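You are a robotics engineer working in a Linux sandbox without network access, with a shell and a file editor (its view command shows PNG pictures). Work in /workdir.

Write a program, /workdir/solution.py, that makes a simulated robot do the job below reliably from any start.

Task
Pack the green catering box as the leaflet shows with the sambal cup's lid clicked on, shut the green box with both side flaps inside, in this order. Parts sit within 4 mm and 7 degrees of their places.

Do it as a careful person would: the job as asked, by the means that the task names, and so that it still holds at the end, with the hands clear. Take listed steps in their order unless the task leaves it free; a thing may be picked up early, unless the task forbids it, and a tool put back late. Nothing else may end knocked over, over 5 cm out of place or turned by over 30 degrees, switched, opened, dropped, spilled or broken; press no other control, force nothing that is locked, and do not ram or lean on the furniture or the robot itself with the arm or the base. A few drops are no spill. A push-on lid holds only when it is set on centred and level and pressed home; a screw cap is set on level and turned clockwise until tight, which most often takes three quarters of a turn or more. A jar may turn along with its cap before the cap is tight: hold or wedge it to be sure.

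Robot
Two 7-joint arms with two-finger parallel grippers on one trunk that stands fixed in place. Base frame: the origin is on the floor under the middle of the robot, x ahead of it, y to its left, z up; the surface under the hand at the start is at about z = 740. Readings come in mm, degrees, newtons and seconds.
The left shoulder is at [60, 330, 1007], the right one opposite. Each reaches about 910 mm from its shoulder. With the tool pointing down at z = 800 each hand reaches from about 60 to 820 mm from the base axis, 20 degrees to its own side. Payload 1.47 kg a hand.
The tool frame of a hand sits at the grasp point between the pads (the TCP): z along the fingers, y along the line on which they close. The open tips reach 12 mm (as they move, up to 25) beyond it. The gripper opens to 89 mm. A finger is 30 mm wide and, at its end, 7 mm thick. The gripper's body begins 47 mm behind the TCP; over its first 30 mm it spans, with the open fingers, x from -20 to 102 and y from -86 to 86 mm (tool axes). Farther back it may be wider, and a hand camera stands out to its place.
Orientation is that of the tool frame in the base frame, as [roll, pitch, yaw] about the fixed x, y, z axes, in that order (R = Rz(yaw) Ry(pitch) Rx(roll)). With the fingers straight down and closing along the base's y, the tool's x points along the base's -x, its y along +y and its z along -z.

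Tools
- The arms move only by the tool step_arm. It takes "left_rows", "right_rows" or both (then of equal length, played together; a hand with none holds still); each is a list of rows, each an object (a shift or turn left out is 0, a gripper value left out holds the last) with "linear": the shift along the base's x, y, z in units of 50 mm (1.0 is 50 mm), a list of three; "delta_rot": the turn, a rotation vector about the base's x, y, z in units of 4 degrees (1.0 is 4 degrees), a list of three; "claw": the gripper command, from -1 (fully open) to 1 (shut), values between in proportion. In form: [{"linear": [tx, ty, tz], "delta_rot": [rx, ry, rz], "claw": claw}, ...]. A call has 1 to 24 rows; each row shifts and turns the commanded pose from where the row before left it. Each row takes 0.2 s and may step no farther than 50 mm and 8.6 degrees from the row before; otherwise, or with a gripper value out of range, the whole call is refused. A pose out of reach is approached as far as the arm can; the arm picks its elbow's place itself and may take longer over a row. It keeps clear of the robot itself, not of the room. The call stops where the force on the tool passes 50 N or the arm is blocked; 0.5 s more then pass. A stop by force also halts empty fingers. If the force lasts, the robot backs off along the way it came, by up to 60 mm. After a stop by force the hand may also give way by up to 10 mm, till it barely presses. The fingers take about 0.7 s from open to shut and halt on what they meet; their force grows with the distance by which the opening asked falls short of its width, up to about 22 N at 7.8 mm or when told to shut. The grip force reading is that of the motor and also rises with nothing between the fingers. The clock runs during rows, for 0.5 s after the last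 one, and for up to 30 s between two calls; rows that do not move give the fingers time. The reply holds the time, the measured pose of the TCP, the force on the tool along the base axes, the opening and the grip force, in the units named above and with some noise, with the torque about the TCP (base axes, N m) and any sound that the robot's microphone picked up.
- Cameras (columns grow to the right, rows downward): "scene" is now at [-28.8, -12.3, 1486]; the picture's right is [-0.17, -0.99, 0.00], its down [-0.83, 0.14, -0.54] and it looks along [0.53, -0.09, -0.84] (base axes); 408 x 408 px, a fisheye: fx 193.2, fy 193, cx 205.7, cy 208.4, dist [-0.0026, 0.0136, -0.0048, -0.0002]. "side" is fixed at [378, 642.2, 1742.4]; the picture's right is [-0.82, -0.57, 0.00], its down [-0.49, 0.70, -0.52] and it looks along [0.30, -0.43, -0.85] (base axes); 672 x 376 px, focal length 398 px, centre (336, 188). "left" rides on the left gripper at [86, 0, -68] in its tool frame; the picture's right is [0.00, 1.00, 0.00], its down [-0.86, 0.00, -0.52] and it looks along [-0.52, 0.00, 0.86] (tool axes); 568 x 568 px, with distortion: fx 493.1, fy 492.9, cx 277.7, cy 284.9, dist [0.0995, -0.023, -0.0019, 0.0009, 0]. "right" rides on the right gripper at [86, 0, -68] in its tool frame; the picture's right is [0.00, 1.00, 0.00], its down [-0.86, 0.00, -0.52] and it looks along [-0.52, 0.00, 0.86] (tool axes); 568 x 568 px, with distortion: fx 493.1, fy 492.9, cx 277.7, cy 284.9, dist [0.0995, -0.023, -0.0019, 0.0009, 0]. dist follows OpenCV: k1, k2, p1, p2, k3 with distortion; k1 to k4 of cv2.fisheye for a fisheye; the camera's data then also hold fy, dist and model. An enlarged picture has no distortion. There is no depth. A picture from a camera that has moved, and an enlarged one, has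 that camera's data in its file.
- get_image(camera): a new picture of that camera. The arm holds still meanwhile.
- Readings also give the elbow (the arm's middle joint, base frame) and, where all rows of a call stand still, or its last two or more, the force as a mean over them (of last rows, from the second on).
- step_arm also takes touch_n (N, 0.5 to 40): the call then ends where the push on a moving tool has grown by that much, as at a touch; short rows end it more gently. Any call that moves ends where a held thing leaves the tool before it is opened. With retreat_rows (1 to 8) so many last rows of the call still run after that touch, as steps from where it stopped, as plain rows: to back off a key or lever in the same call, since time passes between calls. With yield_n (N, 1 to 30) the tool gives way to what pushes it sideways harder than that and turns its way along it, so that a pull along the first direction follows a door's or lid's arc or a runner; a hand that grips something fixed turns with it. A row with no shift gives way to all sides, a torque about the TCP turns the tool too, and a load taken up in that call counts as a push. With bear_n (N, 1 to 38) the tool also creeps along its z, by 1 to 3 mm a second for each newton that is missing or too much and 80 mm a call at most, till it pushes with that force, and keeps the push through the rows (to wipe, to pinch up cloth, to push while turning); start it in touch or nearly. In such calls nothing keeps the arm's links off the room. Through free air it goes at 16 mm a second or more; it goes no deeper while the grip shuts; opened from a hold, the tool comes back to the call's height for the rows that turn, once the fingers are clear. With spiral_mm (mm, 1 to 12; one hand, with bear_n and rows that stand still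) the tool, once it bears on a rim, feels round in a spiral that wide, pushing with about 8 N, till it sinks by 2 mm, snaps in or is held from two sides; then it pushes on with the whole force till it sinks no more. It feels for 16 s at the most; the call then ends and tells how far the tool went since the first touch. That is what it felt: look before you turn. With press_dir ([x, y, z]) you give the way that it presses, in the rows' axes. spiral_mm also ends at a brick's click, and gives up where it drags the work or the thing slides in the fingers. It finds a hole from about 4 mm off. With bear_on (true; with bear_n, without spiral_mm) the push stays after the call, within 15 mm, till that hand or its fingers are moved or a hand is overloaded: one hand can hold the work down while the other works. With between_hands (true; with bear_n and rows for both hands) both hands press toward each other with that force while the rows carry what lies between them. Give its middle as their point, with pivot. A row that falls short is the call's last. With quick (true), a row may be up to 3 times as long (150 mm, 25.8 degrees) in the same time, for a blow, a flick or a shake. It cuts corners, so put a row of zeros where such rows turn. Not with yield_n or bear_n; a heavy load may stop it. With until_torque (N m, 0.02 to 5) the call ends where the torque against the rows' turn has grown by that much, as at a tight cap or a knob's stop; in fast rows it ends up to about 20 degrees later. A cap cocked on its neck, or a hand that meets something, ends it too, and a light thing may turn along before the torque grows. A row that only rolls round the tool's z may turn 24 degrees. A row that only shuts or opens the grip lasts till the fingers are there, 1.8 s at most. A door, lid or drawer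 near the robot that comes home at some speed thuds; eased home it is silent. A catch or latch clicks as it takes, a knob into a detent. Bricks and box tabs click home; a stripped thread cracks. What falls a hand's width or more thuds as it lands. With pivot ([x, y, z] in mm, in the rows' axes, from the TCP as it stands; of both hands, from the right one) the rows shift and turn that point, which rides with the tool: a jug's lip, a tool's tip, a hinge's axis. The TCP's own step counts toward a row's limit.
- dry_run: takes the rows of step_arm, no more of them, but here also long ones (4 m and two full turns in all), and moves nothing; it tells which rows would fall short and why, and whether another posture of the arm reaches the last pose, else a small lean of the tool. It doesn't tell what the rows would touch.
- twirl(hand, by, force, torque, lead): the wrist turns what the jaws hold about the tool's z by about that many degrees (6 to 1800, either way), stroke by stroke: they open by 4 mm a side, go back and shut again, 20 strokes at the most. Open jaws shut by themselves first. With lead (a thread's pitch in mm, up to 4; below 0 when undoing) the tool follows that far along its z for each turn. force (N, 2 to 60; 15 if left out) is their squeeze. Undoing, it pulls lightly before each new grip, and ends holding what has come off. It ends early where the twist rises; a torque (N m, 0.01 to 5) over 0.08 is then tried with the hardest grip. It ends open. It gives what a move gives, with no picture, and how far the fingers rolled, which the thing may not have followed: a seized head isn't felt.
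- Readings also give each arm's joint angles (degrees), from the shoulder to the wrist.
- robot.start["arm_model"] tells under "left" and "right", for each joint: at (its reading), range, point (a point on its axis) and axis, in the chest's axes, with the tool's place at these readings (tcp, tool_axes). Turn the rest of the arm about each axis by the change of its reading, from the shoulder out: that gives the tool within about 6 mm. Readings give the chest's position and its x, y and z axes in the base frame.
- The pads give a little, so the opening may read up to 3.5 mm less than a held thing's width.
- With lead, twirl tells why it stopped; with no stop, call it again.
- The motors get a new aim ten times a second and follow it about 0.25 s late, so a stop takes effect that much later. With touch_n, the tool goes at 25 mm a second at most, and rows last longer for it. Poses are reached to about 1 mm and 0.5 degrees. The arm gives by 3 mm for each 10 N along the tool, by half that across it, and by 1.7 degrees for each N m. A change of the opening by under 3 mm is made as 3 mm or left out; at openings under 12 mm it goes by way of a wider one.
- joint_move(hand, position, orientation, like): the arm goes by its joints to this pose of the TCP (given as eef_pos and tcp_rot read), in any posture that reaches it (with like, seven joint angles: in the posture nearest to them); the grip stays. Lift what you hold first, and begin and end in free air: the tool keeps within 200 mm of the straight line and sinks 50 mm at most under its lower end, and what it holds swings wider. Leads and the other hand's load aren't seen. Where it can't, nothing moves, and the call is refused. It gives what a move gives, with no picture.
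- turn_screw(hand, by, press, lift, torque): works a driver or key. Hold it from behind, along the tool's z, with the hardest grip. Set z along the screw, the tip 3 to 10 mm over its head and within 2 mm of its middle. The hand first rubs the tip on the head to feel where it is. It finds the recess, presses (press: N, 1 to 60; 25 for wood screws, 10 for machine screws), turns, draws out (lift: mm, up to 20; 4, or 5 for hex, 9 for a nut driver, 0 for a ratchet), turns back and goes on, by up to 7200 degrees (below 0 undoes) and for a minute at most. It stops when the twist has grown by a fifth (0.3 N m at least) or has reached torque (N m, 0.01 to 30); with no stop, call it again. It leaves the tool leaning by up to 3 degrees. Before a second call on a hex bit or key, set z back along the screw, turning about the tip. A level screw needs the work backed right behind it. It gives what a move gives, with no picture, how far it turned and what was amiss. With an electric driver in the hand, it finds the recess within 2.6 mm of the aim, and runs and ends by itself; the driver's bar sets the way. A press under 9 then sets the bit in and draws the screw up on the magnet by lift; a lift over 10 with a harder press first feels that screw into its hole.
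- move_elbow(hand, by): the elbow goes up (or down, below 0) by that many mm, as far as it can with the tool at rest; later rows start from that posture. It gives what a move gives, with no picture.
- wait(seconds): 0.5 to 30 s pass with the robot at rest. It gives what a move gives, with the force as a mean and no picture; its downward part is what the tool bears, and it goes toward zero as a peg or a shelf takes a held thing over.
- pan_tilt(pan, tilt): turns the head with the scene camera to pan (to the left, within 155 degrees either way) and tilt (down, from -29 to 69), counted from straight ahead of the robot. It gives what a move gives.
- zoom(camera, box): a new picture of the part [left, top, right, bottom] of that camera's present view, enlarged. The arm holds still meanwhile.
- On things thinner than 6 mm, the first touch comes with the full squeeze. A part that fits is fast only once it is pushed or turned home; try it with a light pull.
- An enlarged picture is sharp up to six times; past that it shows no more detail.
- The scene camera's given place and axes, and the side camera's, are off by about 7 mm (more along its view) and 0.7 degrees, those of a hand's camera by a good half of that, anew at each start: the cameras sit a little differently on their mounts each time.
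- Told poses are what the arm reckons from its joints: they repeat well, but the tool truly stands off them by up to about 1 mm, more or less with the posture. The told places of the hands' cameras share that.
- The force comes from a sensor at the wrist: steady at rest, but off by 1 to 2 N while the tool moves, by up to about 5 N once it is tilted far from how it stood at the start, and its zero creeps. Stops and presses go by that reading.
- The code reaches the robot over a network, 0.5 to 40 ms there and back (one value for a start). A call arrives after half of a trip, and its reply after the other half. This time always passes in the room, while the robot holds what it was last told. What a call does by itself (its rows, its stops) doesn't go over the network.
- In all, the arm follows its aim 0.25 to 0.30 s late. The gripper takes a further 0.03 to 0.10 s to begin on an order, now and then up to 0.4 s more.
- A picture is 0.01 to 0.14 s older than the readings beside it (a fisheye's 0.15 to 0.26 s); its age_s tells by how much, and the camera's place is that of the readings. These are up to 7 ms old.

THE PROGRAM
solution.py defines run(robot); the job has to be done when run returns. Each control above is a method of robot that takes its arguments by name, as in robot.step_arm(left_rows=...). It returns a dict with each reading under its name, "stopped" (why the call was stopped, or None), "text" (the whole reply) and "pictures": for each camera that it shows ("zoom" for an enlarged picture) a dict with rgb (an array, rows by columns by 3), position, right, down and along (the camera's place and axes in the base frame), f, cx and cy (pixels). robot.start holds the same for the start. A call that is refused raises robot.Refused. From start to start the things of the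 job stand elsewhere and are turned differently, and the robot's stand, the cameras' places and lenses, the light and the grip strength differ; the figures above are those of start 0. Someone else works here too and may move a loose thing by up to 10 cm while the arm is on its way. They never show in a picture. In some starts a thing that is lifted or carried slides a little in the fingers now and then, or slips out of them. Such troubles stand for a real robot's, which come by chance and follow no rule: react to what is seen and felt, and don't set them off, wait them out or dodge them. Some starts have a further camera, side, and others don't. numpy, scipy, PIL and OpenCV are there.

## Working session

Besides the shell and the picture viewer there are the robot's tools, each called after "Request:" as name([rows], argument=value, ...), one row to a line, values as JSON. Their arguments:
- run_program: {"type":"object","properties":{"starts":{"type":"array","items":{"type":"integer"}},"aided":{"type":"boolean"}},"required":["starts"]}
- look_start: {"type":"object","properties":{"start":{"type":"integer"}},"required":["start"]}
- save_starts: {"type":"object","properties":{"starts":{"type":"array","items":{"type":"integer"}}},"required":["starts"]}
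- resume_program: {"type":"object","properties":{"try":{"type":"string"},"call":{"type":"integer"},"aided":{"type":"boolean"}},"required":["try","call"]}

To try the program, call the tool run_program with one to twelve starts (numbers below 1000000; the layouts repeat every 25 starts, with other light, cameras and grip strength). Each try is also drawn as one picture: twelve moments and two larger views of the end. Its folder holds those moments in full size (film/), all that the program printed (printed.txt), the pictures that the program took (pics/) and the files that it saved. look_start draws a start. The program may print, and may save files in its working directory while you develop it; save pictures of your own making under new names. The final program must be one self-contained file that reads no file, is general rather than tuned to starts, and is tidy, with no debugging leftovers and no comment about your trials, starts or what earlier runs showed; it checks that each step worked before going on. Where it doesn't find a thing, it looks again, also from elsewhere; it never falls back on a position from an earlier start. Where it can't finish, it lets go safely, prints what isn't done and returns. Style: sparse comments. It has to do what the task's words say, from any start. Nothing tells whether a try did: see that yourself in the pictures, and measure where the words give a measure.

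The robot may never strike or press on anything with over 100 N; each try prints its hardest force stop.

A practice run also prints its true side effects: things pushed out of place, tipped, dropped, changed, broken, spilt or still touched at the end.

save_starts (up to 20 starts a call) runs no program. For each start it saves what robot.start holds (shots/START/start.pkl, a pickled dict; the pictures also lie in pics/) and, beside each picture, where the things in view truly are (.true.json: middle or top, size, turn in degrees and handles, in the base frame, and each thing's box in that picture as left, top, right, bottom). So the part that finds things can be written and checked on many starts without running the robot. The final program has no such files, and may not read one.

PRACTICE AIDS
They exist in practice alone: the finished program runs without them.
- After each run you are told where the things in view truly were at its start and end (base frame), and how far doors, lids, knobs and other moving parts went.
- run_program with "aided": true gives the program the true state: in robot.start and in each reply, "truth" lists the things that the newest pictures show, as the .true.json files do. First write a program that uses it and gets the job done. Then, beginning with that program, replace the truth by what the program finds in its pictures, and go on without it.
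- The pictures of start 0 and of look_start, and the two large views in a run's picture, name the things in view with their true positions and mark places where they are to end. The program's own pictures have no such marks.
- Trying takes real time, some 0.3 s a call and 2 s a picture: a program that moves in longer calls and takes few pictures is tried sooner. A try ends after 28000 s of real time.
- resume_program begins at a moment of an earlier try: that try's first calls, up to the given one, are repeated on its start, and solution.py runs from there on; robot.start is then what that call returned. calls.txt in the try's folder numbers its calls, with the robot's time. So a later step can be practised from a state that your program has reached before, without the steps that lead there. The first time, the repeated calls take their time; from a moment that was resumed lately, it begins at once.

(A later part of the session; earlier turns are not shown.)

```bash
cd /workdir && cat src/a_geom.py src/b_arm.py
```

```text
"""Packs the green catering box as its leaflet shows, and shuts it. Units: mm, degrees, newtons."""
import collections
import copy
import functools
import itertools
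import re

import cv2
import numpy as np
from scipy.spatial.transform import Rotation

TABLE = 740.0
NEAREST_WALL = -500.0
OPEN = 88.9


class Trouble(Exception):
    """A step did not go as it should."""


# ---------------------------------------------------------------- geometry

def shift(x=0.0, y=0.0, z=0.0):
    pose = np.eye(4)
    pose[:3, 3] = x, y, z
    return pose


def spin(vector):
    pose = np.eye(4)
    pose[:3, :3] = Rotation.from_rotvec(vector, degrees=True).as_matrix()
    return pose


def rx(angle):
    return spin([angle, 0, 0])


def ry(angle):
    return spin([0, angle, 0])


def rz(angle):
    return spin([0, 0, angle])


def inv(pose):
    return np.linalg.inv(pose)


def apply(pose, points):
    return np.asarray(points, float) @ pose[:3, :3].T + pose[:3, 3]


def norm(v):
    return np.linalg.norm(v, axis=-1)


def unit(v):
    return v / np.maximum(norm(v)[..., None], 1e-9)


def apart(a, b):
    return norm(a[:3, 3] - b[:3, 3])


def wrap(angle):
    return (angle + 180) % 360 - 180


def bearing(v):
    return np.degrees(np.arctan2(v[..., 1], v[..., 0]))


def yaw_of(pose):
    return bearing(pose[:3, 0])


def tilt_of(pose):
    return np.degrees(np.arccos(np.clip(pose[2, 2], -1, 1)))


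def level(pose):
    return shift(*pose[:3, 3]) @ rz(yaw_of(pose))


def turn_between(a, b):
    return Rotation.from_matrix(b[..., :3, :3] @ np.swapaxes(a[..., :3, :3], -1, -2)).as_rotvec(degrees=True)


def downward(heading, lean=0.0):
    """Fingers down and camera toward heading, the wrist leaning back from it."""
    return rz(heading) @ ry(-lean) @ rx(180)


def block(xs, ys, zs, pose=np.eye(4)):
    """An oriented block, as its middle's pose and its half sizes."""
    span = np.array([xs, ys, zs], float)
    return pose @ shift(*span.mean(1)), np.abs(span[:, 1] - span[:, 0]) / 2


def carried(pose, blocks):
    return [(pose @ middle, half) for middle, half in blocks]


def stacked(blocks):
    return np.array([middle for middle, _ in blocks]), np.array([half for _, half in blocks])


def clearance(some, others, beyond=80.0):
    """The least gap between two sets of blocks, by separating axes; below zero where they overlap."""
    if not some or not others:
        return beyond
    (a, half_a), (b, half_b) = stacked(some), stacked(others)
    apart = a[:, None, :3, 3] - b[:, :3, 3]
    outside = np.maximum(np.abs(np.einsum('nmi,mij->nmj', apart, b[:, :3, :3])) - half_b, 0)
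    i, j = np.nonzero(norm(outside) - norm(half_a)[:, None] < beyond)
    if not len(i):
        return beyond
    a, b = a[i, :3, :3].transpose(0, 2, 1), b[j, :3, :3].transpose(0, 2, 1)
    axes = np.concatenate([a, b, np.cross(a[:, :, None], b[:, None]).reshape(-1, 9, 3)], 1)
    spans = np.concatenate([a * half_a[i, :, None], b * half_b[j, :, None], apart[i, j, None]], 1)
    reach = np.abs(unit(axes) @ spans.transpose(0, 2, 1))
    gap = np.where(norm(axes) > 1e-3, reach[..., 6] - reach[..., :6].sum(-1), -1e3)
    return min(beyond, gap.max(1).min())


def hidden(blocks, points, eye):
    """Which points are covered by the blocks, seen from eye."""
    if not blocks:
        return np.zeros(len(points), bool)
    middles, half = stacked(blocks)
    local = (np.vstack([eye, points]) - middles[:, None, :3, 3]) @ middles[:, :3, :3]
    start, half = local[:, :1], half[:, None]
    ray = local[:, 1:] - start + 1e-9
    a, b = (-half - start) / ray, (half - start) / ray
    enter, leave = np.minimum(a, b).max(-1), np.maximum(a, b).min(-1)
    return ((enter < leave) & (leave > 0) & (enter < 1 - 3 / norm(points - eye))).any(0)


# ---------------------------------------------------------------- the gripper, in its tool frame

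MOUNT = shift(86, 0, -68) @ ry(-31.2) @ rz(90)


def tip(width):
    """How far the finger tips reach beyond the TCP."""
    return np.sqrt(55 ** 2 - (width / 2 - 9) ** 2) - 29.9


def finger_blocks(width):
    y, z = width / 2, tip(width)
    knuckle = np.interp(width, [0, 27, OPEN], [50, 64, 86])
    parts = []
    for s in (1, -1):
        parts += [block((-15, 15), (s * y, s * (y + 7)), (z - 40, z)),
                  block((-9, 9), (s * (y + 6), s * (y + 14)), (z - 42, z - 10)),
                  block((-11, 11), (s * (y + 2), s * (y + 17.5)), (z - 54, z - 40)),
                  block((-11, 11), (s * (y + 2), s * (y + 17.5 + knuckle) / 2), (-45, z - 52)),
                  block((-11, 11), (0, s * knuckle), (-85, np.interp(width, [0, OPEN], [-36, -45])))]
    return parts


BODY = [block((-28, 28), (-52, 52), (-85, -47)), block((-38, 38), (-52, 52), (-155, -85)),
        block((-58, -30), (-16, 16), (-120, -82)), block((30, 111), (-22, 22), (-102, -62)),
        block((-48, 48), (-48, 48), (-290, -155))]


def hand_blocks(width):
    return finger_blocks(width) + BODY


# ---------------------------------------------------------------- the arms

Load = collections.namedtuple('Load', 'name pose shape origin')


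class Arm:
    def __init__(self, rig, name):
        self.rig, self.name = rig, name
        self.side = 1 if name == 'left' else -1
        model, chest = rig.state['arm_model'][name], np.array(rig.state['chest position'])
        self.zero, self.limits = np.array(model['at']), np.array(model['range'])
        self.pivots, self.axes = np.array(model['point']) + chest, unit(np.array(model['axis']))
        self.tool = shift(*(model['tcp'] + chest))
        self.tool[:3, :3] = np.array(model['tool_axes']).T
        self.mount = self.told_mount = inv(self.pose) @ camera_pose(rig.state['pictures'][name])
        self.grey = np.full(3, 128, np.float32)
        self.rest = viewpoint([430, 0, 790], 590, 90 * self.side, -44)
        self.other = self.load = None

    def read(self, key):
        return np.array(self.rig.state[f'{self.name}_{key}'], float)

    @property
    def pose(self):
        pose = shift(*self.read('eef_pos'))
        pose[:3, :3] = Rotation.from_euler('xyz', self.read('tcp_rot'), degrees=True).as_matrix()
        return pose

    @property
    def width(self):
        return float(self.read('grip_width'))

    @property
    def force(self):
        return self.read('contact_force')

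    @property
    def burden(self):
        return carried(self.load.pose, self.load.shape) if self.load else []

    def azimuth(self, point):
        return bearing(np.asarray(point)[..., :2] - self.pivots[0, :2])

    def twist(self, pose):
        """The camera's heading, counted from the way the arm points."""
        return wrap(bearing(pose[..., :3, 1]) + 90 - self.azimuth(pose[..., :3, 3]))

    def forward(self, joints):
        """The tool's poses, and a point on each joint's axis and its direction."""
        turn, offset = np.eye(3)[None], np.zeros((len(joints), 3))
        points, axes = [], []
        for angle, pivot, axis in zip((joints - self.zero).T, self.pivots, self.axes):
            points.append(turn @ pivot + offset)
            axes.append(np.broadcast_to(turn @ axis, offset.shape))
            turn = turn @ Rotation.from_rotvec(np.outer(angle, axis), degrees=True).as_matrix()
            offset = points[-1] - turn @ pivot
        poses = np.tile(np.eye(4), (len(joints), 1, 1))
        poses[:, :3, :3], poses[:, :3, 3] = turn, offset
        return poses @ self.tool, np.stack(points, 1), np.stack(axes, 1)

    def off_wall(self, poses, points):
        """How far the arm and the hand stay from the wall on the right."""
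        hand = poses[:, 1] @ np.array([(111, 0, -80, 1), (0, 70, -60, 1), (0, -70, -60, 1)]).T - 10
        return np.hstack([points[:, 2:, 1] - (90, 90, 75, 75, 60), hand]).min(1) - self.rig.wall

    def solve(self, poses, spare=0.0):
        """Joint angles with the elbow up, and whether each pose is within easy reach."""
        poses = np.asarray(poses).reshape(-1, 4, 4)
        joints = np.tile([0.0, 10, 0, 100, 0, 70, 0], (len(poses), 1))
        joints[:, 0], joints[:, 6] = -self.side * self.azimuth(poses[:, :3, 3]), self.side * self.twist(poses)
        for _ in range(18):
            reached, points, axes = self.forward(joints)
            error = np.hstack([(poses - reached)[:, :3, 3], 250 * np.radians(turn_between(reached, poses))])
            jac = np.concatenate([np.cross(axes, reached[:, None, :3, 3] - points), 250 * axes], -1)
            jac[:, 2] = 0
            step = np.linalg.solve(jac.transpose(0, 2, 1) @ jac + 100 * np.eye(6), error[..., None])
            step = np.degrees(jac @ step)[..., 0]
            joints += step * np.minimum(1, 25 / (np.abs(step).max(1, keepdims=True) + 1e-9))
            joints[:, 3] = np.maximum(joints[:, 3], 30)
        room = np.c_[joints - self.limits[:, 0] - 6, self.limits[:, 1] - joints - 6, 159 - joints[:, 3],
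                     joints[:, 3] - 32, joints[:, 5] - 9, self.off_wall(poses, points) / 2 + 2]
        return joints, (norm(error) < 1) & (room.min(1) > spare)

    def glide(self, a, b, share):
        """Poses between a and b that keep the wrist off its stop."""
        heading = [self.twist(p) + self.azimuth(p[:3, 3]) for p in (a, b)]
        first = rz(-heading[0]) @ a
        tilt = turn_between(first, rz(-heading[1]) @ b)
        poses = np.array([rz(heading[0] + s * (heading[1] - heading[0])) @ spin(s * tilt) @ first for s in share])
        poses[:, :3, 3] = a[:3, 3] + np.outer(share, b[:3, 3] - a[:3, 3])
        return poses

    def path(self, stops, step=40.0, turn=8.0):
        """One pose a row, from the first stop through the others, resting for a row at each corner."""
        poses = [stops[0]]
        for a, b in zip(stops, stops[1:]):
            probe = self.glide(a, b, np.linspace(0, 1, 5))
            angle = norm(turn_between(probe[:-1], probe[1:])).max() * 4
            rows = max(1, int(np.ceil(max(norm(b[:3, 3] - a[:3, 3]) / step, angle / turn))))
            poses += [*self.glide(a, b, np.arange(1, rows + 1) / rows), b]
        return np.array(poses[:-1])

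    def grip(self, width):
        self.rig.call('step_arm', **{f'{self.name}_rows': [{'claw': float(np.clip(1 - 2 * width / OPEN, -1, 1))}]})

    def swing(self, pose):
        """Goes to a pose in free air by the joints, asking for the elbow up."""
        angles = Rotation.from_matrix(pose[:3, :3]).as_euler('xyz', degrees=True)
        return self.rig.call('joint_move', hand=self.name, position=pose[:3, 3].tolist(), orientation=angles.tolist(),
                             like=self.solve(pose)[0][0].tolist())['stopped']


class Rig:
    def __init__(self, robot):
        self.robot, self.state, self.heard, self.wall = robot, dict(robot.start), '', NEAREST_WALL
        self.arms = self.left, self.right = Arm(self, 'left'), Arm(self, 'right')
        self.left.other, self.right.other, self.rows_played = self.right, self.left, 0

    def call(self, tool, **arguments):
        try:
            reply = getattr(self.robot, tool)(**arguments)
        except self.robot.Refused as refusal:
            raise Trouble(f'{tool} was refused: {refusal}')
        self.state.update(reply)
        self.heard += str(reply.get('heard', ''))
        return reply

    def play(self, paths, **options):
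        """Runs the arms' paths together; returns why they stopped early, if they did."""
        count = max(len(poses) for poses in paths.values()) - 1
        rows = {}
        for arm, poses in paths.items():
            steps = zip(np.diff(poses[:, :3, 3], axis=0) / 50, turn_between(poses[:-1], poses[1:]) / 4)
            rows[f'{arm.name}_rows'] = [{'linear': s.tolist(), 'delta_rot': t.tolist()} for s, t in steps]
            rows[f'{arm.name}_rows'] += [{}] * (count + 1 - len(poses))
        for first in range(0, count, 24):
            reply = self.call('step_arm', **{key: some[first:first + 24] for key, some in rows.items()}, **options)
            if reply['stopped']:
                row = re.search(r'row (\d+)', reply['stopped'])
                self.rows_played = first + (int(row[1]) if row else 0)
                return reply['stopped']
        return None


def viewpoint(target, distance, heading, slant=0.0):
    """The tool pose whose camera faces target: from straight above, or slanted toward heading."""
    return shift(*target) @ rz(heading) @ ry(-slant) @ rz(-90) @ rx(180) @ shift(z=-distance) @ inv(MOUNT)
```

```bash
cd /workdir && cat src/c_things.py src/f_plan.py
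```

```text
# ---------------------------------------------------------------- the things, each with its origin in the middle of its base

RIM = (105.5, 69.1, 56.7)
FOOT = (95, 62.8)
LID = (101.9, 139.5)
LID_AT_REST = 105.0
HALF_SHUT = 48.0
FOLDED = 98.0
FLAP = [(0, 22.5), (18, 20), (26, 12), (47.5, 15), (47.5, 73), (0, 136)]
DIVIDERS = [((-23.7, -58), (-23.7, 58)), ((-23.7, 8.2), (86, 8.2)), ((-86, -23.6), (-23.7, -23.6)),
            ((26.3, -58), (26.3, 8.2)), ((59, -58), (59, 8.2))]
EDGES = [(-86.7, -58.8), (86.7, -58.8), (86.7, 58.8), (-86.7, 58.8)]
WALLS = [(a, b, 19.3) for a, b in DIVIDERS] + [(a, b, 25.5) for a, b in zip(EDGES, EDGES[1:] + EDGES[:1])]
SIZE = {'box': (211, 138, 57), 'liner': (176, 120, 26), 'rice': (54, 75, 40), 'drumstick': (98, 42, 32), 'cup': (40, 40, 30),
        'cap': (45, 45, 10), 'tofu': (27, 56, 29), 'tempeh': (21, 57, 32), 'cucumber': (55, 26, 25)}
PLACE = {'liner': ('box', (0, 0, 1)), 'rice': ('liner', (-55.8, 17.7, 3)), 'drumstick': ('liner', (30.9, 33.5, 3)),
         'cup': ('liner', (0.4, -24.5, 3)), 'cap': ('cup', (0, 0, 23)), 'tofu': ('liner', (42.4, -25, 3)),
         'tempeh': ('liner', (72.8, -25, 3)), 'cucumber': ('liner', (-55.6, -40.8, 3))}
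ORDER = ('liner', 'drumstick', 'rice', 'cup', 'cap', 'tofu', 'tempeh', 'cucumber')
THINGS = ('box',) + ORDER
ROUND = ('cup', 'cap')
FOODS = ('rice', 'drumstick', 'tofu', 'tempeh', 'cucumber')


def middle(name, pose):
    return apply(pose, (0, 0, SIZE[name][2] / 2))


def lid_frame(angle):
    """In the box's frame; the lid runs along -y from its hinge, and is shut at 0."""
    return shift(0, *RIM[1:]) @ rx(-angle)


def flap_frame(side, angle, fold):
    return lid_frame(angle) @ shift(side * LID[0]) @ ry(side * fold)


def box_blocks(angle, *folds):
    parts = [block((-FOOT[0], FOOT[0]), (-FOOT[1], FOOT[1]), (0, 1)),
             block((-LID[0], LID[0]), (-LID[1], 0), (-0.5, 0.5), lid_frame(angle))]
    for side, fold in zip((-1, 1), folds):
        flap = flap_frame(side, angle, fold)
        parts += [block((-1, 0), (-66, 66), (0, 58), rz(90 - 90 * side) @ shift(FOOT[0]) @ ry(10.9)),
                  block((-1, 0), (-101, 101), (0, 57.4), rz(90 * side) @ shift(FOOT[1]) @ ry(7)),
                  block((0, side * 47.5), (-78, -13), (-0.5, 0.5), flap),
                  block((0, side * 24), (-115, -78), (-0.5, 0.5), flap)]
    return parts


def solid(name):
    x, y, z = np.array(SIZE[name]) / (2, 2, 1)
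    if name == 'liner':
        return [block((-x, x), (-y, y), (0, 3))] + [
            block((min(a[0], b[0]) - 1, max(a[0], b[0]) + 1), (min(a[1], b[1]) - 1, max(a[1], b[1]) + 1), (0, top))
            for a, b, top in WALLS]
    if name in ROUND:
        return [block((-0.96 * x, 0.96 * x), (-0.4 * x, 0.4 * x), (0, z), rz(a)) for a in (0, 45, 90, 135)]
    if name == 'drumstick':
        return [block((-x + 3, 2), (-y + 2, y - 2), (0, z - 3)), block((2, x), (-11, 11), (3, z - 6))]
    return [block((-x + 1, x - 1), (-y + 1, y - 1), (0, z - 2))]


def alike(name):
    """The turns about the vertical that leave a thing looking the same."""
    step = 30 if name in ROUND else 360 if name in ('box', 'liner', 'drumstick') else 180
    return np.array([rz(angle) for angle in range(0, 360, step)])


class Scene:
    """Where the things are believed to be, and the angles of the box's lid and flaps."""

    def __init__(self):
        self.at, self.trodden, self.dishes = {}, [], []
        self.hinges, self.clicked = np.array([LID_AT_REST, 0, 0]), False

    def after(self, name, pose):
        """The scene as it would be with a thing at another pose."""
        then = copy.deepcopy(self)
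        then.move(name, pose)
        return then

    def shape(self, name):
        return box_blocks(*self.hinges) if name == 'box' else solid(name)

    def blocks(self, *without):
        return [b for name, pose in self.at.items() if name not in without for b in carried(pose, self.shape(name))]

    def obstacles(self, *without):
        """The things, the table, the trunk, and what lies behind the things, where the leaflet and the bottle stand."""
        room = [block((0, 1200), (-900, 900), (TABLE - 50, TABLE)), block((-200, 150), (-200, 200), (0, 1600))]
        for y in range(-600, 601, 200):
            back = max([780] + [spot[0] + 50 for spot in self.trodden if abs(spot[1] - y) < 220])
            room.append(block((0, 200), (-100, 100), (0, 310), shift(back, y, TABLE) @ ry(30)))
        return self.blocks(*without) + room

    def inside(self, name):
        if name == 'box' or not {'box', name} <= self.at.keys():
            return False
        return (np.abs(middle(name, inv(self.at['box']) @ self.at[name])[:2]) < RIM[:2]).all()

    def contents(self):
        return [name for name in ORDER if self.inside(name)]

    def move(self, name, pose):
        riders = self.contents() if name == 'box' else ['cup'] if name == 'cap' and self.clicked else []
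        if name in self.at:
            self.at.update({rider: pose @ inv(self.at[name]) @ self.at[rider] for rider in riders})
        self.at[name] = pose
        self.trodden.append(pose[:2, 3])

    def target(self, name):
        parent, spot = PLACE[name]
        base = self.target('cup') if name == 'cap' and self.clicked else self.at[parent]
        return shift(*base[:3, 3]) @ rz(yaw_of(self.at['box' if parent == 'box' else 'liner'])) @ shift(*spot)

    def error(self, name):
        """How far a thing is from its place, in mm and in degrees."""
        pose, target = self.at[name], self.target(name)
        turn = tilt_of(pose) if name in ROUND else norm(turn_between(pose @ alike(name), target)).min()
        return np.array([norm(middle(name, pose) - middle(name, target)), turn])

    def packed(self, name):
        if name == 'cap' or name == 'cup' and self.clicked:
            return self.clicked
        return self.inside(name) and (self.error(name) < (10, 12)).all()


# ---------------------------------------------------------------- how each thing is held

def pinch(point, heading, lean, width, depth=0.0, roll=0.0):
    """The tool's pose when the pads' lowest corner reaches depth past point."""
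    corner = np.interp(abs(lean), [0, 20], [15.5, 5])
    ahead = np.sign(lean) * (15.5 * np.cos(np.radians(lean)) - corner)
    above = 15.5 * abs(np.sin(np.radians(lean))) - depth
    return shift(*point) @ rz(heading) @ rx(roll) @ shift(ahead, 0, above) @ downward(0, lean) @ shift(z=-tip(width))


Grip = collections.namedtuple('Grip', 'width approach squeeze release drop')
GRIP = {'box': Grip(1.6, 24, 0, 14, shift(0, 0, 0.5)),
        'liner': Grip(2, 18, 0, 12, shift(0, 0, 0.5)),
        'rice': Grip(52, 72, 50, 58, shift(0, 1, 1.5)),
        'drumstick': Grip(39, 60, 36.5, 43, shift(1, -2, 14) @ rz(-2)),
        'cup': Grip(39.6, 60, 36, 45, shift(-0.8, 0, 0.5)),
        'cap': Grip(44.6, 62, 37, 49, shift(0, 0, 0.5)),
        'tofu': Grip(23, 44, 22.5, 28, shift(0, 0, 10)),
        'tempeh': Grip(20, 40, 17.5, 23.5, shift(0, 0, 10)),
        'cucumber': Grip(24.8, 44, 22.5, 28, shift(0, 1.5, 14))}
LEANS = (0, 12, 20, 26, 32, 38, -12, -20)
HOVER = 72.0


@functools.cache
def grasps(name):
    """Ways to hold a thing, as the tool's poses in the thing's frame, and how much each is disliked."""
    if name == 'box':
        ways = [((s * 101.5, -10, 35), h, 0, 11 * s * np.sign(h)) for s in (1, -1) for h in (-90, 90)]
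        ways += [((x, -66.5, 35), h, 0, 7 if h == 0 else -7) for x in (0, -45, 45) for h in (0, 180)]
    elif name == 'liner':
        ways = [((0, 8.2, 7), h, 0, 0) for h in (0, 180)]
        ways += [((x, y, 7), h, 0, 0) for x, y in ((-23.7, 27), (-23.7, -41), (59, -22)) for h in (90, -90)]
    elif name == 'drumstick':
        ways = [((-20, 0, 14.3), h, 5, 19 if h == 0 else -19) for h in (0, 180)]
    else:
        height = {'rice': 24.5, 'cup': 15, 'cap': 1.5, 'tofu': 14.5, 'tempeh': 19, 'cucumber': 11.5}[name]
        headings = range(0, 360, 30) if name in ROUND else (0, 180) if name == 'cucumber' else (90, -90)
        ways = [((0, 0, height), h, 0, 0) for h in headings]
    poses = [pinch(point, h, lean, GRIP[name].width, depth, roll) for point, h, depth, roll in ways for lean in LEANS]
    return np.array(poses), np.array([abs(lean) + 12 * (lean < 0) + 0.1 * norm(w[0][:2]) for w in ways for lean in LEANS])


def fork(side, angle, fold, width=3.5, back=0.0):
    """The tool's pose, in the box's frame, when the fingers straddle a flap from above."""
    return flap_frame(side, angle, fold) @ shift(30 * side, -74 - back) @ rx(-90) @ rz(90 + 90 * side) @ shift(z=-tip(width))


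# ---------------------------------------------------------------- planning

SPARE = 4.0


def raised(pose, height):
    return shift(z=height) @ pose


def hover(pose, grasp):
    """Where the tool carries a thing just before setting it down at pose."""
    return raised(pose, TABLE + HOVER - pose[2, 3]) @ grasp


def route(arm, start, goal, body, obstacles, box, margin=10.0, spare=0.0):
    """Stops on a low, free way for the blocks that ride on the tool: straight, or round an end of the box."""
    def gap(pose):
        return clearance(carried(pose, body), obstacles, margin)

    def free(pose):
        return gap(pose) >= min(margin, first + 0.1 * apart(pose, start), last + 0.1 * apart(pose, goal))

    first, last = gap(start) - 2, max(gap(goal), 0) - 2
    sideways = [*apply(inv(box), [start[:3, 3], goal[:3, 3]])[:, 1], -30, 190]
    detours = [apply(box, [(x, y, 0) for y in ys])[:, :2] for x in (-320, -250, -190, 190, 250, 320)
               for count in (1, 2) for ys in itertools.permutations(sideways, count)]
    ways = [(0, None, np.zeros((0, 2)), ())]
    for height in {max(start[2, 3], goal[2, 3], TABLE + h) for h in (0, 135, 180, 240, 300)}:
        climb = 8 * (height - min(start[2, 3], goal[2, 3]))
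        ways.append((climb + apart(start, goal), height, np.zeros((0, 2)), ()))
        for points, shares in itertools.product(detours, ((0.4, 0.8), (0, 1), (0, 0), (1, 1))):
            length = norm(np.diff([start[:2, 3], *points, goal[:2, 3]], axis=0)).sum()
            ways.append((climb + length + 40 * len(points), height, points, shares[:len(points)]))
    for _, height, points, shares in sorted(ways, key=lambda way: way[0]):
        stops = [goal]
        if height:
            up, over = (raised(pose, height - pose[2, 3]) for pose in (start, goal))
            between = arm.glide(up, over, (0, *shares, 1))
            between[1:-1, :2, 3] = points
            stops = [q for p, q in zip([start, *between], [*between, goal]) if not np.allclose(p, q, atol=0.01)] or stops
        if all(map(free, stops)):
            poses = arm.path([start, *stops], 20, 8)[1:]
            if all(free(poses[k]) for k in np.argsort(np.arange(len(poses)) % 5)) and arm.solve(poses, spare)[1].all():
                return stops
    return None


def can_swing(arm, goal, obstacles, margin=25.0):
    """Whether the empty hand stays in free air if the joints turn straight to their angles at goal."""
    poses, points, _ = arm.forward(np.linspace(arm.read('joint angles'), arm.solve(goal)[0][0], 25))
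    room, way = arm.off_wall(poses, points), poses[:, :3, 3]
    direct = norm(way - np.linspace(way[0], way[-1], len(way))).max() < 170 and way[:, 2].min() > way[[0, -1], 2].min() - 35
    return direct and room.min() >= min(room[0], 0) - 1 and all(
        clearance(carried(pose, hand_blocks(arm.width)), obstacles, margin) >= margin for pose in poses[::-1])


def room_for_hand(pose, width, obstacles):
    """The least gap that the hand leaves on its way down to pose."""
    return min(clearance(carried(raised(pose, h), hand_blocks(width)), obstacles, 10) for h in (0, 25, HOVER))


def strain(arm, poses):
    """How awkward it is for an arm to come down to each pose; infinite where it cannot."""
    flat = poses.reshape(-1, 4, 4)
    joints, free = arm.solve(np.vstack([flat, raised(flat, HOVER)]), SPARE)
    cost = np.maximum(np.abs(joints[:, 6]) - 60, 0) / 6 + np.maximum(55 - joints[:, 3], 0)
    cost += np.maximum(30 - joints[:, 5], 0) + np.maximum(-arm.side * np.tile(flat[:, 1, 3], 2), 0) / 10
    return np.where(free, cost, np.inf).reshape(2, *poses.shape[:-2]).max(0)


Transfer = collections.namedtuple('Transfer', 'cost arm turn grasp opening')


def transfers(arms, scene, name, goal, leeway=0.0, enough=4):
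    """Ways to take a thing to goal in one go, the best first.

    The tool takes it at scene.at[name] @ turn @ grasp and leaves it at goal @ drop @ grasp."""
    grip, (poses, dislike) = GRIP[name], grasps(name)
    picks, places = scene.at[name] @ alike(name)[:, None] @ poses, goal @ grip.drop @ poses
    here = there = scene.obstacles(name)
    opening = grip.release + 3 if scene.inside(name) else grip.approach
    if name == 'box':
        here, there = here + carried(scene.at[name], lid_blocks(scene)), there + carried(goal, lid_blocks(scene))
    if name not in FOODS:
        here = here + scene.dishes
    options = []
    for arm in arms:
        other = carried(arm.other.rest, hand_blocks(OPEN))
        cost = dislike + strain(arm, places)
        for k in np.nonzero(np.isfinite(cost))[0]:
            gap = room_for_hand(places[k], grip.release, there + other)
            cost[k] += np.inf if gap < -2 - leeway else 5 * max(3 - gap, 0)
        useful = np.nonzero(np.isfinite(cost))[0]
        if len(useful):
            total = cost[useful] + strain(arm, picks[:, useful])
            options += [(total[t, k], arm, t, useful[k], other) for t, k in zip(*np.nonzero(np.isfinite(total)))]
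    found = []
    for cost, arm, t, k, other in sorted(options, key=lambda option: option[0]):
        if sum(way.cost <= cost for way in found) >= enough:
            break
        gap = room_for_hand(picks[t, k], opening, here + other)
        if gap > -leeway:
            found.append(Transfer(cost + 4 * max(8 - gap, 0), arm, alike(name)[t], poses[k], opening))
    return sorted(found, key=lambda way: way.cost)


def best_transfer(arms, scene, name, goal, leeway=0.0):
    """The best transfer for which there is a free way, if any; one that keeps low is preferred."""
    found = []
    for way in transfers(arms, scene, name, goal, leeway)[:6]:
        if found and way.cost > min(found)[0]:
            break
        start = hover(scene.at[name], way.turn @ way.grasp)
        body = hand_blocks(GRIP[name].width) + carried(inv(way.grasp), scene.shape(name))
        obstacles = scene.obstacles(name) + carried(way.arm.other.rest, hand_blocks(OPEN))
        stops = route(way.arm, start, hover(goal, way.grasp), body, obstacles, scene.at['box'], spare=SPARE / 2)
        if stops:
            found.append((way.cost + max(stop[2, 3] for stop in stops) - start[2, 3], len(found), way))
    return min(found)[2] if found else None


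def lid_blocks(scene):
    return [scene.shape('box')[k] for k in (1, 4, 5, 8, 9)]


def can_shut(arms, box):
    stages = [(LID_AT_REST, 0, 3.5, 70), (LID_AT_REST, 0), (LID_AT_REST, FOLDED, 3.5, 20), (85, FOLDED), (85, FOLDED, 14, 85)]
    return all(arm.solve([box @ fork(-arm.side, *stage) for stage in stages], SPARE)[1].all() for arm in arms)


def box_room(pose):
    return [block((-108, 108), (-72, 72), (0, 57), pose), block((-150, 150), (72, 110), (0, 195), pose)]


def box_spots(arms, scene):
    """Poses for the box in which both arms can shut it, the best first, each with the things that are in its way."""
    loose = {name: carried(scene.at[name], solid(name)) for name in ('liner', 'cup', 'cap') if not scene.inside(name)}
    others, spots = scene.blocks('box', *loose, *scene.contents()) + scene.dishes, []
    grid = itertools.product(range(370, 540, 32), range(-140, 141, 35), range(-120, -59, 15))
    for pose in [scene.at['box']] + [shift(x, y, TABLE) @ rz(yaw) for x, y, yaw in grid]:
        x, y, turn = pose[0, 3], pose[1, 3], abs(wrap(yaw_of(pose) + 90))
        gaps = {name: clearance(box_room(pose), blocks, 55) for name, blocks in loose.items()}
        in_way = [name for name in gaps if gaps[name] < 15]
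        gap = min([clearance(box_room(pose), others, 55)] + [gaps[name] for name in gaps if name not in in_way])
        if gap > 8 and turn < 35:
            cost = turn + 0.3 * abs(y) + 0.2 * abs(x - 450) + max(400 - x, 0) - gap + 80 * len(in_way)
            spots.append((cost - 25 * (pose is scene.at['box']), pose, in_way))
    return (spot[1:] for spot in sorted(spots, key=lambda spot: spot[0]) if can_shut(arms, spot[1]))


def side_spots(scene, name, reserved=()):
    """Free places on the table to set a thing down and take it anew, the nearest first."""
    others, spots = scene.blocks(name) + scene.dishes + list(reserved), []
    for x, y, yaw in itertools.product(range(360, 730, 60), range(-420, 421, 60), range(0, 360, 45)):
        pose = shift(x, y, TABLE) @ rz(yaw)
        gap = clearance(carried(pose, solid(name)[:1]), others, 60)
        if gap > 25:
            spots.append((norm(pose[:2, 3] - scene.at[name][:2, 3]) - 4 * gap + abs(wrap(yaw - yaw_of(scene.at[name]))), pose))
    return [pose for _, pose in sorted(spots, key=lambda spot: spot[0])]


def hard_things(arms, scene, box):
    """How many things could not go straight into the box, if it stood at that pose."""
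    future, count = scene.after('box', box), 0
    for name in ORDER:
        goal = future.target(name)
        count += not transfers(arms, future, name, goal, enough=1)
        future.at[name] = goal
    return count
```

```bash
cd /workdir && cat src/d_sight.py src/e_eyes.py
```

```text
# ---------------------------------------------------------------- what the things look like

# Ranges of log(red/green), log(green/blue) and log(green), all counted from the table's grey.
RED = [(0.5, 2.0), (-0.1, 0.35), (-2.2, 0.3)]
DARK = [(-0.3, 0.3), (-0.3, 0.3), (-5, -0.75)]
TONES = {'fingers': [DARK], 'liner': [DARK], 'cap': [RED], 'cup': [RED],
         'box': [[(0.035, 0.17), (0.085, 0.32), (-1.3, 0.7)], [(-0.9, -0.15), (0.05, 0.5), (-2.2, 0.1)]],
         'rice': [[(0.015, 0.07), (0.03, 0.10), (-1.1, 0.65)]],
         'drumstick': [[(0.33, 0.6), (0.42, 1.0), (-1.6, 0.2)]],
         'tofu': [[(0.17, 0.31), (0.6, 1.2), (-1.2, 0.5)]],
         'tempeh': [[(0.27, 0.5), (0.2, 0.58), (-1.9, -0.1)]],
         'cucumber': [[(-0.5, -0.14), (0.3, 0.95), (-1.6, 0.4)]]}


def corners(xs, ys, zs):
    return np.array(list(itertools.product(xs, ys, zs)), float)


def ring(radius, height, count=40):
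    angle = np.linspace(0, 2 * np.pi, count, endpoint=False)
    return np.c_[radius * np.cos(angle), radius * np.sin(angle), np.full(count, height)]


def pillow(half, powers):
    """A superellipsoid."""
    grid = np.stack(np.meshgrid(*[np.linspace(-1, 1, 9)] * 3), -1).reshape(-1, 3)
    rays = grid[np.abs(grid).max(1) == 1]
    lo, hi = np.zeros(len(rays)), np.ones(len(rays))
    for _ in range(20):
        scale = (lo + hi) / 2
        inside = (np.abs(rays * scale[:, None]) ** np.asarray(powers)).sum(1) < 1
        lo, hi = np.where(inside, scale, lo), np.where(inside, hi, scale)
    return rays * lo[:, None] * half + (0, 0, half[2])


def drumstick(sections):
    rings = [ring(1, 0, 20)[:, [2, 0, 1]] * (0, wide, high) + (x, 0, z) for x, z, wide, high in sections]
    return [np.vstack(rings[a:b + 1]) for a, b in ((0, 5), (5, 6), (6, 7), (7, 8), (8, 11))]


SECTIONS = [(-48.7, 15.3, 2.7, 2.8), (-46, 15.2, 10, 8), (-40, 15, 16, 12), (-31, 14.7, 19.2, 14.4),
            (-20, 14.3, 20.8, 15.9), (-5, 13.8, 17.3, 13.4), (10, 12.5, 11.8, 10.8), (22, 11.1, 8.6, 7.7),
            (32, 9.9, 8.4, 8.3), (40, 9, 11.4, 10.1), (46, 8.2, 9.4, 8.3), (48.2, 7.9, 3, 3)]
FORMS = {'liner': [corners((-87.7, 87.7), (-59.8, 59.8), (0, 25.5))],
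         'rice': [pillow((27.1, 37.4, 19.1), (4.1, 4.6, 4.5))],
         'tofu': [pillow((13.1, 27.5, 14.2), (7.1, 7.4, 5.6))],
         'tempeh': [pillow((10.2, 27.7, 16.1), (7.9, 8.8, 7.5))],
         'cucumber': [pillow((27, 12.5, 12.5), (3, 3, 3))],
         'drumstick': drumstick(SECTIONS),
         'cup': [ring(18.1, 30), ring(18.3, 21)],
         'cap': [np.vstack([ring(21.7, 0), ring(22.3, 9.3)])]}


def box_form(angle, *folds):
    parts = [np.vstack([corners((-RIM[0], RIM[0]), (-RIM[1], RIM[1]), RIM[2:]),
                        corners((-FOOT[0], FOOT[0]), (-FOOT[1], FOOT[1]), (0,))]),
             apply(lid_frame(angle), corners((-LID[0], LID[0]), (-LID[1], 0), (0,)))]
    for side, fold in zip((-1, 1), folds):
        flap = apply(flap_frame(side, angle, fold), [(side * u, -s, 0) for u, s in FLAP])
        parts += [flap[[0, 1, 4, 5]], flap[1:5]]
    return parts


def wall_form(eye):
    """The faces of the liner's dividers, and the inner ones of its sides, that are turned to the eye."""
    faces = []
    for a, b, top in WALLS:
        normal = unit(np.subtract(b, a))[::-1] * (-1, 1)
        ahead = (eye[:2] - a) @ normal
        if (abs(ahead) if (a, b) in DIVIDERS else ahead) > 0.15 * eye[2]:
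            faces.append(np.array([(*(end + np.sign(ahead) * normal), z) for end in (a, b) for z in (4.2, top)]))
    return faces


def pad_form(width):
    y, z = width / 2, tip(width)
    return [part for s in (1, -1) for part in (
        corners((-15, 15), (s * (y + 1.7), s * (y + 8)), (z - 45, z - 0.8)),
        corners((-13.9, 13.9), (s * y, s * (y + 2)), (z - 45, z - 1.4)))]


# ---------------------------------------------------------------- pictures

def camera_pose(picture):
    pose = shift(*picture['position'])
    pose[:3, :3] = np.array([picture['right'], picture['down'], picture['along']]).T
    return pose


def likeness(tone, rgb):
    """How well colours, white balanced, agree with a tone."""
    r, g, b = np.moveaxis(np.log(np.maximum(rgb, 0) + 0.03), -1, 0)
    found = np.stack([r - g, g - b, g], -1)
    best = 0
    for lo, hi in np.transpose(TONES[tone], (0, 2, 1)):
        miss = np.maximum(np.maximum(lo - found, found - hi), 0) / np.minimum(0.2 * (hi - lo), (0.15, 0.15, 0.2))
        best = np.maximum(best, np.exp(-(miss ** 2).sum(-1)))
    return best


def contrast(a, b):
    """The difference between colours, with more weight on hue than on brightness."""
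    return norm((a - b) @ np.array([[0.33, 2, 0], [0.34, -2, 2], [0.33, 0, -2]], np.float32))


class View:
    def __init__(self, arm, picture):
        self.arm, self.width, self.load, self.picture = arm, arm.width, arm.load, picture
        self.near = carried(arm.other.pose, hand_blocks(arm.other.width) + arm.other.burden)
        self.raw = cv2.GaussianBlur(np.asarray(picture['rgb'], np.float32), (0, 0), 0.8)
        self.tool = camera_pose(picture) @ inv(arm.told_mount)

    @property
    def camera(self):
        return self.tool @ self.arm.mount

    def project(self, points, camera=None):
        local = apply(inv(self.camera if camera is None else camera), points)
        x, y = np.moveaxis(np.clip(local[..., :2] / np.maximum(local[..., 2:], 1), -1.2, 1.2), -1, 0)
        p = self.picture
        k1, k2, p1, p2, k3 = p.get('dist', np.zeros(5))
        r = x * x + y * y
        gain = 1 + r * (k1 + r * (k2 + r * k3))
        return np.stack([p['cx'] + p['f'] * (x * gain + 2 * p1 * x * y + p2 * (r + 2 * x * x)),
                         p['cy'] + p.get('fy', p['f']) * (y * gain + 2 * p2 * x * y + p1 * (r + 2 * y * y))], -1)

    def framed(self, pixels, border=4):
        return ((pixels > border) & (pixels < np.array(self.raw.shape[1::-1]) - 1 - border)).all(-1)

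    def colour(self, pixels):
        flat = pixels.reshape(len(pixels), -1, 2).astype(np.float32)
        found = cv2.remap(self.raw, flat, None, cv2.INTER_LINEAR, borderMode=cv2.BORDER_REPLICATE)
        return found.reshape(*pixels.shape[:-1], 3) / self.arm.grey

    def fingers(self):
        return [(middle, half + 1.5) for middle, half in carried(self.tool, finger_blocks(self.width))]

    def outline(self, parts, spacing, camera=None, common=False):
        """Spots round convex parts, or round what they have in common: each between two points, with its normal."""
        local = apply(inv(self.camera if camera is None else camera), np.vstack(parts))
        flat = self.picture['f'] * local[:, :2] / np.maximum(local[:, 2:], 15)
        spots, fences = [], []
        for first, part in zip(np.cumsum([0] + [len(p) for p in parts]), parts):
            a = first + cv2.convexHull(flat[first:first + len(part)].astype(np.float32), returnPoints=False).ravel()
            b = np.roll(a, -1)
            length = norm(flat[b] - flat[a]) + 1e-9
            normal = unit(flat[b] - flat[a])[:, ::-1] * (1, -1)
            along = np.arange(spacing / 2, length.sum(), spacing)
            edge = np.searchsorted(np.cumsum(length), along)
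            share = 1 - (np.cumsum(length)[edge] - along) / length[edge]
            edge_on = cv2.contourArea(flat[a].astype(np.float32)) < length.sum()
            spots.append(np.c_[a[edge], b[edge], share, normal[edge]][:0 if edge_on else None])
            fences.append((normal, (normal * flat[a]).sum(1)))
        spots = np.vstack(spots)
        a, b, share, normal = spots[:, 0].astype(int), spots[:, 1].astype(int), spots[:, 2:3], spots[:, 3:]
        probe = flat[a] + share * (flat[b] - flat[a]) + (-0.5 if common else 1.5) * normal
        outside = np.array([(probe @ n.T > offset).any(1) for n, offset in fences])
        free = ~outside.any(0) if common else outside.all(0)
        depth = np.maximum(local[:, 2:], 15)
        share = share * depth[a] / (share * depth[a] + (1 - share) * depth[b])
        return a[free], b[free], share[free], normal[free]

    def edges(self, tone, pixels, normals, reach):
        """At each pixel along the normals: how sure it is that the thing ends there, and where exactly."""
        steps = np.arange(-reach - 5, reach + 5.5)
        line = pixels[:, None] + steps[:, None] * normals[:, None]
        aside = 1.2 * normals[:, None, ::-1] * (1, -1)
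        rgb = sum(self.colour(line + k * aside) for k in (-1, 0, 1)) / 3
        if tone == 'walls':  # darker than the level faces above and below them
            light = np.log(rgb.mean(-1) + 0.05)
            slope, faint = np.maximum(light[:, 2:] - light[:, :-2], 0), 0.08
            fitting = likeness('liner', rgb[:, 2:-8]) * likeness('liner', rgb[:, 7:-3] / 2)
        else:
            slope, like = contrast(rgb[:, 2:], rgb[:, :-2]), likeness(tone, rgb)
            faint, fitting = 0.012 + 0.03 * rgb[:, 5:-5, 1], like[:, 2:-8] * (1 - 0.75 * like[:, 8:-2] * (tone != 'rice'))
        here, before, after = slope[:, 4:-4], slope[:, 3:-5], slope[:, 5:-3]
        sharp = np.maximum(here - (slope[:, :-8] + slope[:, 8:]) / 2, here / 5) * ((here >= before) & (here > after))
        sure = sharp / (sharp + faint) * (0.12 + fitting)
        return sure, steps[5:-5] + np.clip((after - before) / (4 * here - 2 * before - 2 * after + 1e-9), -1, 1)


def best_guess(slope, profiles, pull, reach):
    """Of many trial steps, the one that brings most of the outline onto edges."""
    blurred = cv2.GaussianBlur(np.pad(profiles, ((0, 0), (4, 4))), (0, 1), reach / 10 + 0.5)
    spread = np.linalg.cholesky(np.linalg.inv(slope.T @ slope / len(slope) / (0.45 * reach) ** 2 + pull))
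    dice, step = np.random.default_rng(0), np.zeros(len(pull))
    for scale in (1, 0.35):
        trials = np.vstack([step, step + scale * dice.normal(size=(600, len(step))) @ spread.T])
        column = np.clip(np.rint(trials @ slope.T) + reach + 4, 0, 2 * reach + 8).astype(int)
        step = trials[blurred[np.arange(len(slope)), column].sum(1).argmax()]
    return step


def adjust(terms, start, spread, reaches):
    """Finds the values for which outlines lie on the pictures' edges.

    Each term is (view, tone, covering blocks, model), where model(values) gives the camera's pose and the parts.
    Returns the values, how well the outlines agree with the edges (0 to 1), and the most that a view shows of one."""
    values, pull = np.array(start, float), np.diag(1 / np.square(spread))
    for reach in reaches:
        found, shown = [], 0.0
        for view, tone, cover, model in terms:
            camera, parts = model(values)
            if not parts:
                continue
            a, b, share, normals = view.outline(parts, 5, camera, common=tone == 'cup')

            def spots(form):
                points = np.vstack(form)
                return points[a] + share * (points[b] - points[a])

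            pixels = view.project(spots(parts), camera)
            seen = view.framed(pixels) & ~hidden(cover, spots(parts), camera[:3, 3])
            if seen.any():
                shown = max(shown, seen.mean())
                a, b, share, normals, pixels = a[seen], b[seen], share[seen], normals[seen], pixels[seen]
                varied = [model(values + 0.02 * step) for step in np.eye(len(values))]
                slope = np.array([((view.project(spots(p), c) - pixels) * normals).sum(1) / 0.02 for c, p in varied])
                found.append((slope.T, *view.edges(tone, pixels, normals, reach)))
        if not found:
            return values, 0.0, 0.0
        slope, profiles, places = (np.vstack(part) for part in zip(*found))
        step = best_guess(slope, profiles, pull, reach) if reach > 5 else np.zeros(len(values))
        width = max(3, 0.4 * reach)
        best = (profiles * np.exp(-0.7 * ((places - (slope @ step)[:, None]) / width) ** 2)).argmax(1)
        miss, sure = places[np.arange(len(best)), best], profiles[np.arange(len(best)), best]
        for scale in np.geomspace(width, width / 3, 5):
            weight = 2.7 * sure / (1 + ((miss - slope @ step) / scale) ** 2) ** 2 / width ** 2
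            step = np.linalg.solve((slope.T * weight) @ slope + pull, slope.T @ (weight * miss) - pull @ (values - start))
        values += step
    agreement = np.minimum(sure / 0.5, 1) * np.exp(-((miss - slope @ step) / 2.5) ** 2)
    return values, agreement.sum() / max(len(miss), 25), shown


def nudged(pose, values):
    """A pose shifted along and turned about its own axes."""
    return pose @ shift(*values[:3]) @ spin(values[3:6])


# ---------------------------------------------------------------- finding the things

CELL = 3.0
GRID = np.stack(np.meshgrid(np.arange(255, 920, CELL), np.arange(-590, 600, CELL), indexing='ij'), -1)


def form(name, pose, hinges):
    return [apply(pose, part) for part in (box_form(*hinges) if name == 'box' else FORMS[name])]


def plan_view(views, height, cover):
    """What each view shows of a level plane: the cells that it sees, and their colours."""
    points = np.c_[GRID.reshape(-1, 2), np.full(GRID.size // 2, height)]
    layers = []
    for view in views:
        pixels = view.project(points)
        cells = np.nonzero(view.framed(pixels))[0]
        cells = cells[~hidden(view.fingers() + cover, points[cells], view.camera[:3, 3])]
        if len(cells):
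            layers.append((cells, view.colour(np.resize(pixels[cells], (len(cells) // 500 + 1, 500, 2))).reshape(-1, 3)[:len(cells)]))
    return layers


def candidates(name, layers, count):
    """Where a thing's colour fills its footprint but not the ground round it: (score, x, y, yaw)."""
    like, seen, light = np.zeros((3, *GRID.shape[:2]), np.float32)
    for cells, colours in layers:
        like.flat[cells] += likeness(name, colours)
        light.flat[cells] = np.minimum(colours[:, 1], np.where(seen.flat[cells], light.flat[cells], np.inf))
        seen.flat[cells] += 1
    like, seen = like / np.maximum(seen, 1), np.minimum(seen, 1)
    if name == 'rice':  # it shares its hue with the steel dish, but is light from every side
        around = cv2.GaussianBlur(light, (0, 0), 30 / CELL) / (cv2.GaussianBlur(seen, (0, 0), 30 / CELL) + 1e-6)
        like *= np.clip((light / (around + 1e-6) - 1) / 0.12, 0, 1)
    half = np.array(SIZE[name][:2]) / 2
    span = CELL * np.arange(-(norm(half) + 25) // CELL, (norm(half) + 25) // CELL + 2)
    patch = np.stack(np.meshgrid(span, span, indexing='ij'), -1)

    def mean(mask):
        mask = (mask / mask.sum()).astype(np.float32)
        return cv2.filter2D(like, -1, mask, borderType=0) / np.maximum(cv2.filter2D(seen, -1, mask, borderType=0), 0.5)

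    yaws = [0] if name in ROUND else np.arange(0, 180, 10)
    scores = []
    for yaw in yaws:
        beyond = norm(patch) - half[0] if name in ROUND else (np.abs(patch @ rz(yaw)[:2, :2]) - half).max(-1)
        scores.append(mean(beyond < -3) - mean((beyond > 5) & (beyond < 20)))
    best, turn = np.max(scores, 0), np.argmax(scores, 0)
    found = []
    while len(found) < count and best.max() > 0.1:
        cell = np.unravel_index(best.argmax(), best.shape)
        found.append((best[cell], *GRID[cell], yaws[turn[cell]]))
        best[norm(GRID - GRID[cell]) < max(25, 0.6 * half.min())] = 0
    return found


# How far a fit may stray from its guess, along and about three axes.
UPRIGHT = (30, 30, 0.01, 0.01, 0.01, 20)
ANY_LEVEL = (30, 30, 2, 0.01, 0.01, 20)
NEARBY = (3, 3, 0.01, 0.01, 0.01, 1)
ANY_WAY = (10, 10, 6, 10, 10, 10)
BETWEEN_PADS = (6, 0.5, 3, 0.3, 5, 0.5)

Fit = collections.namedtuple('Fit', 'agreement shown pose hinges')


class Eyes:
    def __init__(self, rig, scene):
        self.rig, self.scene = rig, scene

    def snap(self, arm):
        return View(arm, self.rig.call('get_image', camera=arm.name)['pictures'][arm.name])

    def cover(self, name, view):
        load = carried(view.tool @ view.load.pose, view.load.shape) if view.load and view.load.name != name else []
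        return view.fingers() + view.near + load + self.scene.blocks(name)

    def balance(self, views):
        for arm in self.rig.arms:
            pixels = np.concatenate([v.raw[:350:4, ::4].reshape(-1, 3) for v in views if v.arm is arm]) + 1
            arm.grey = (np.median(pixels / pixels[:, 1:2], 0) * np.median(pixels[:, 1])).astype(np.float32)

    def calibrate(self, views, sightings):
        """Finds how the cameras sit on the hands, from the fingers and from things seen from several sides."""
        def camera(view, values):
            return nudged(view.tool @ view.arm.told_mount, values[3 - 3 * view.arm.side:])

        def pads(view):
            return lambda values: (camera(view, values), [apply(view.tool, part) for part in pad_form(view.width)])

        def placed(name, values):
            x, y, yaw = values[13 + 3 * list(sightings).index(name):][:3]
            return self.scene.at[name] @ shift(x, y) @ rz(yaw)

        def thing(view, name):
            return lambda values: (camera(view, values), form(name, placed(name, values), self.scene.hinges + (values[12], 0, 0)))

        terms = [(view, 'fingers', carried(view.tool, finger_blocks(view.width)[1::5]), pads(view)) for view in views]
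        terms += [(view, name, self.cover(name, view), thing(view, name)) for name in sightings
                  for view in sightings[name] if view.framed(view.project(self.scene.at[name][:3, 3]), -60)]
        start = np.zeros(13 + 3 * len(sightings))
        for arm in self.rig.arms:
            offset = inv(arm.told_mount) @ arm.mount
            start[3 - 3 * arm.side:][:6] = *offset[:3, 3], *turn_between(np.eye(4), offset)
        if sightings:
            values = adjust(terms, start, [4, 4, 6, 0.7, 0.7, 0.7] * 2 + [3] + [4, 4, 2] * len(sightings), (10, 5, 3, 3))[0]
        else:
            values = adjust(terms, start, [3, 3, 5, 0.3, 0.3, 0.3] * 2 + [1], (45, 30, 15, 6, 3, 3))[0]
        for arm in self.rig.arms:
            arm.mount = nudged(arm.told_mount, values[3 - 3 * arm.side:])
        self.scene.at.update({name: placed(name, values) for name in sightings})

    def fit(self, name, views, guess, spread=UPRIGHT, reaches=(12, 5, 3, 3), axes=np.eye(4)):
        """The pose near guess that suits the views best."""
        frame = shift(*(middle(name, guess) - axes[:3, 3])) @ axes

        def pose(values):
            return nudged(frame, values) @ inv(frame) @ guess

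        def model(view, parts):
            return lambda values: (view.camera, [apply(pose(values), part) for part in parts])

        def box(view):
            return lambda values: (view.camera, form('box', pose(values), self.scene.hinges + values[6:]))

        terms = []
        for view in views:
            if not view.framed(view.project(guess[:3, 3]), -250):
                continue
            cover = self.cover(name, view)
            if name == 'liner':
                boxed = 'box' in self.scene.at and apart(guess, self.scene.at['box']) < 30
                terms += [(view, name, cover, model(view, [FORMS[name][0][1::2]] if boxed else FORMS[name])),
                          (view, 'walls', cover + carried(guess, solid(name)[1:]),
                           model(view, wall_form(apply(inv(guess), view.camera[:3, 3]))))]
            else:
                terms.append((view, name, cover, box(view) if name == 'box' else model(view, FORMS[name])))
        spread = [*spread, 3, 5, 5] if name == 'box' else spread
        values, agreement, shown = adjust(terms, np.zeros(len(spread)), spread, reaches)
        return Fit(agreement, shown, pose(values), values[6:])

    def search(self, name, views):
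        """Where the views show a thing most plainly."""
        fits = [Fit(0.0, 0.0, None, None)]
        layers = plan_view(views, TABLE + (55 if name == 'box' else 20), self.scene.blocks(name, *ORDER))
        for score, x, y, yaw in candidates(name, layers, 4):
            for turn in (0, 180) if name in ('box', 'liner', 'drumstick') else (-12, 12) if name == 'rice' else (0,):
                guess = shift(x, y, TABLE + 4 * (name in FOODS)) @ rz(yaw + turn)
                fit = self.fit(name, views, guess, reaches=(40, 25, 12, 5, 3) if name == 'box' else (16, 8, 4, 3))
                plain = min(1, score / (0.45 if name in ('box', 'liner') else 0.7)) * min(1, fit.shown / 0.6)
                fits.append(fit._replace(agreement=fit.agreement * plain))
        return max(fits, key=lambda fit: fit.agreement)
```

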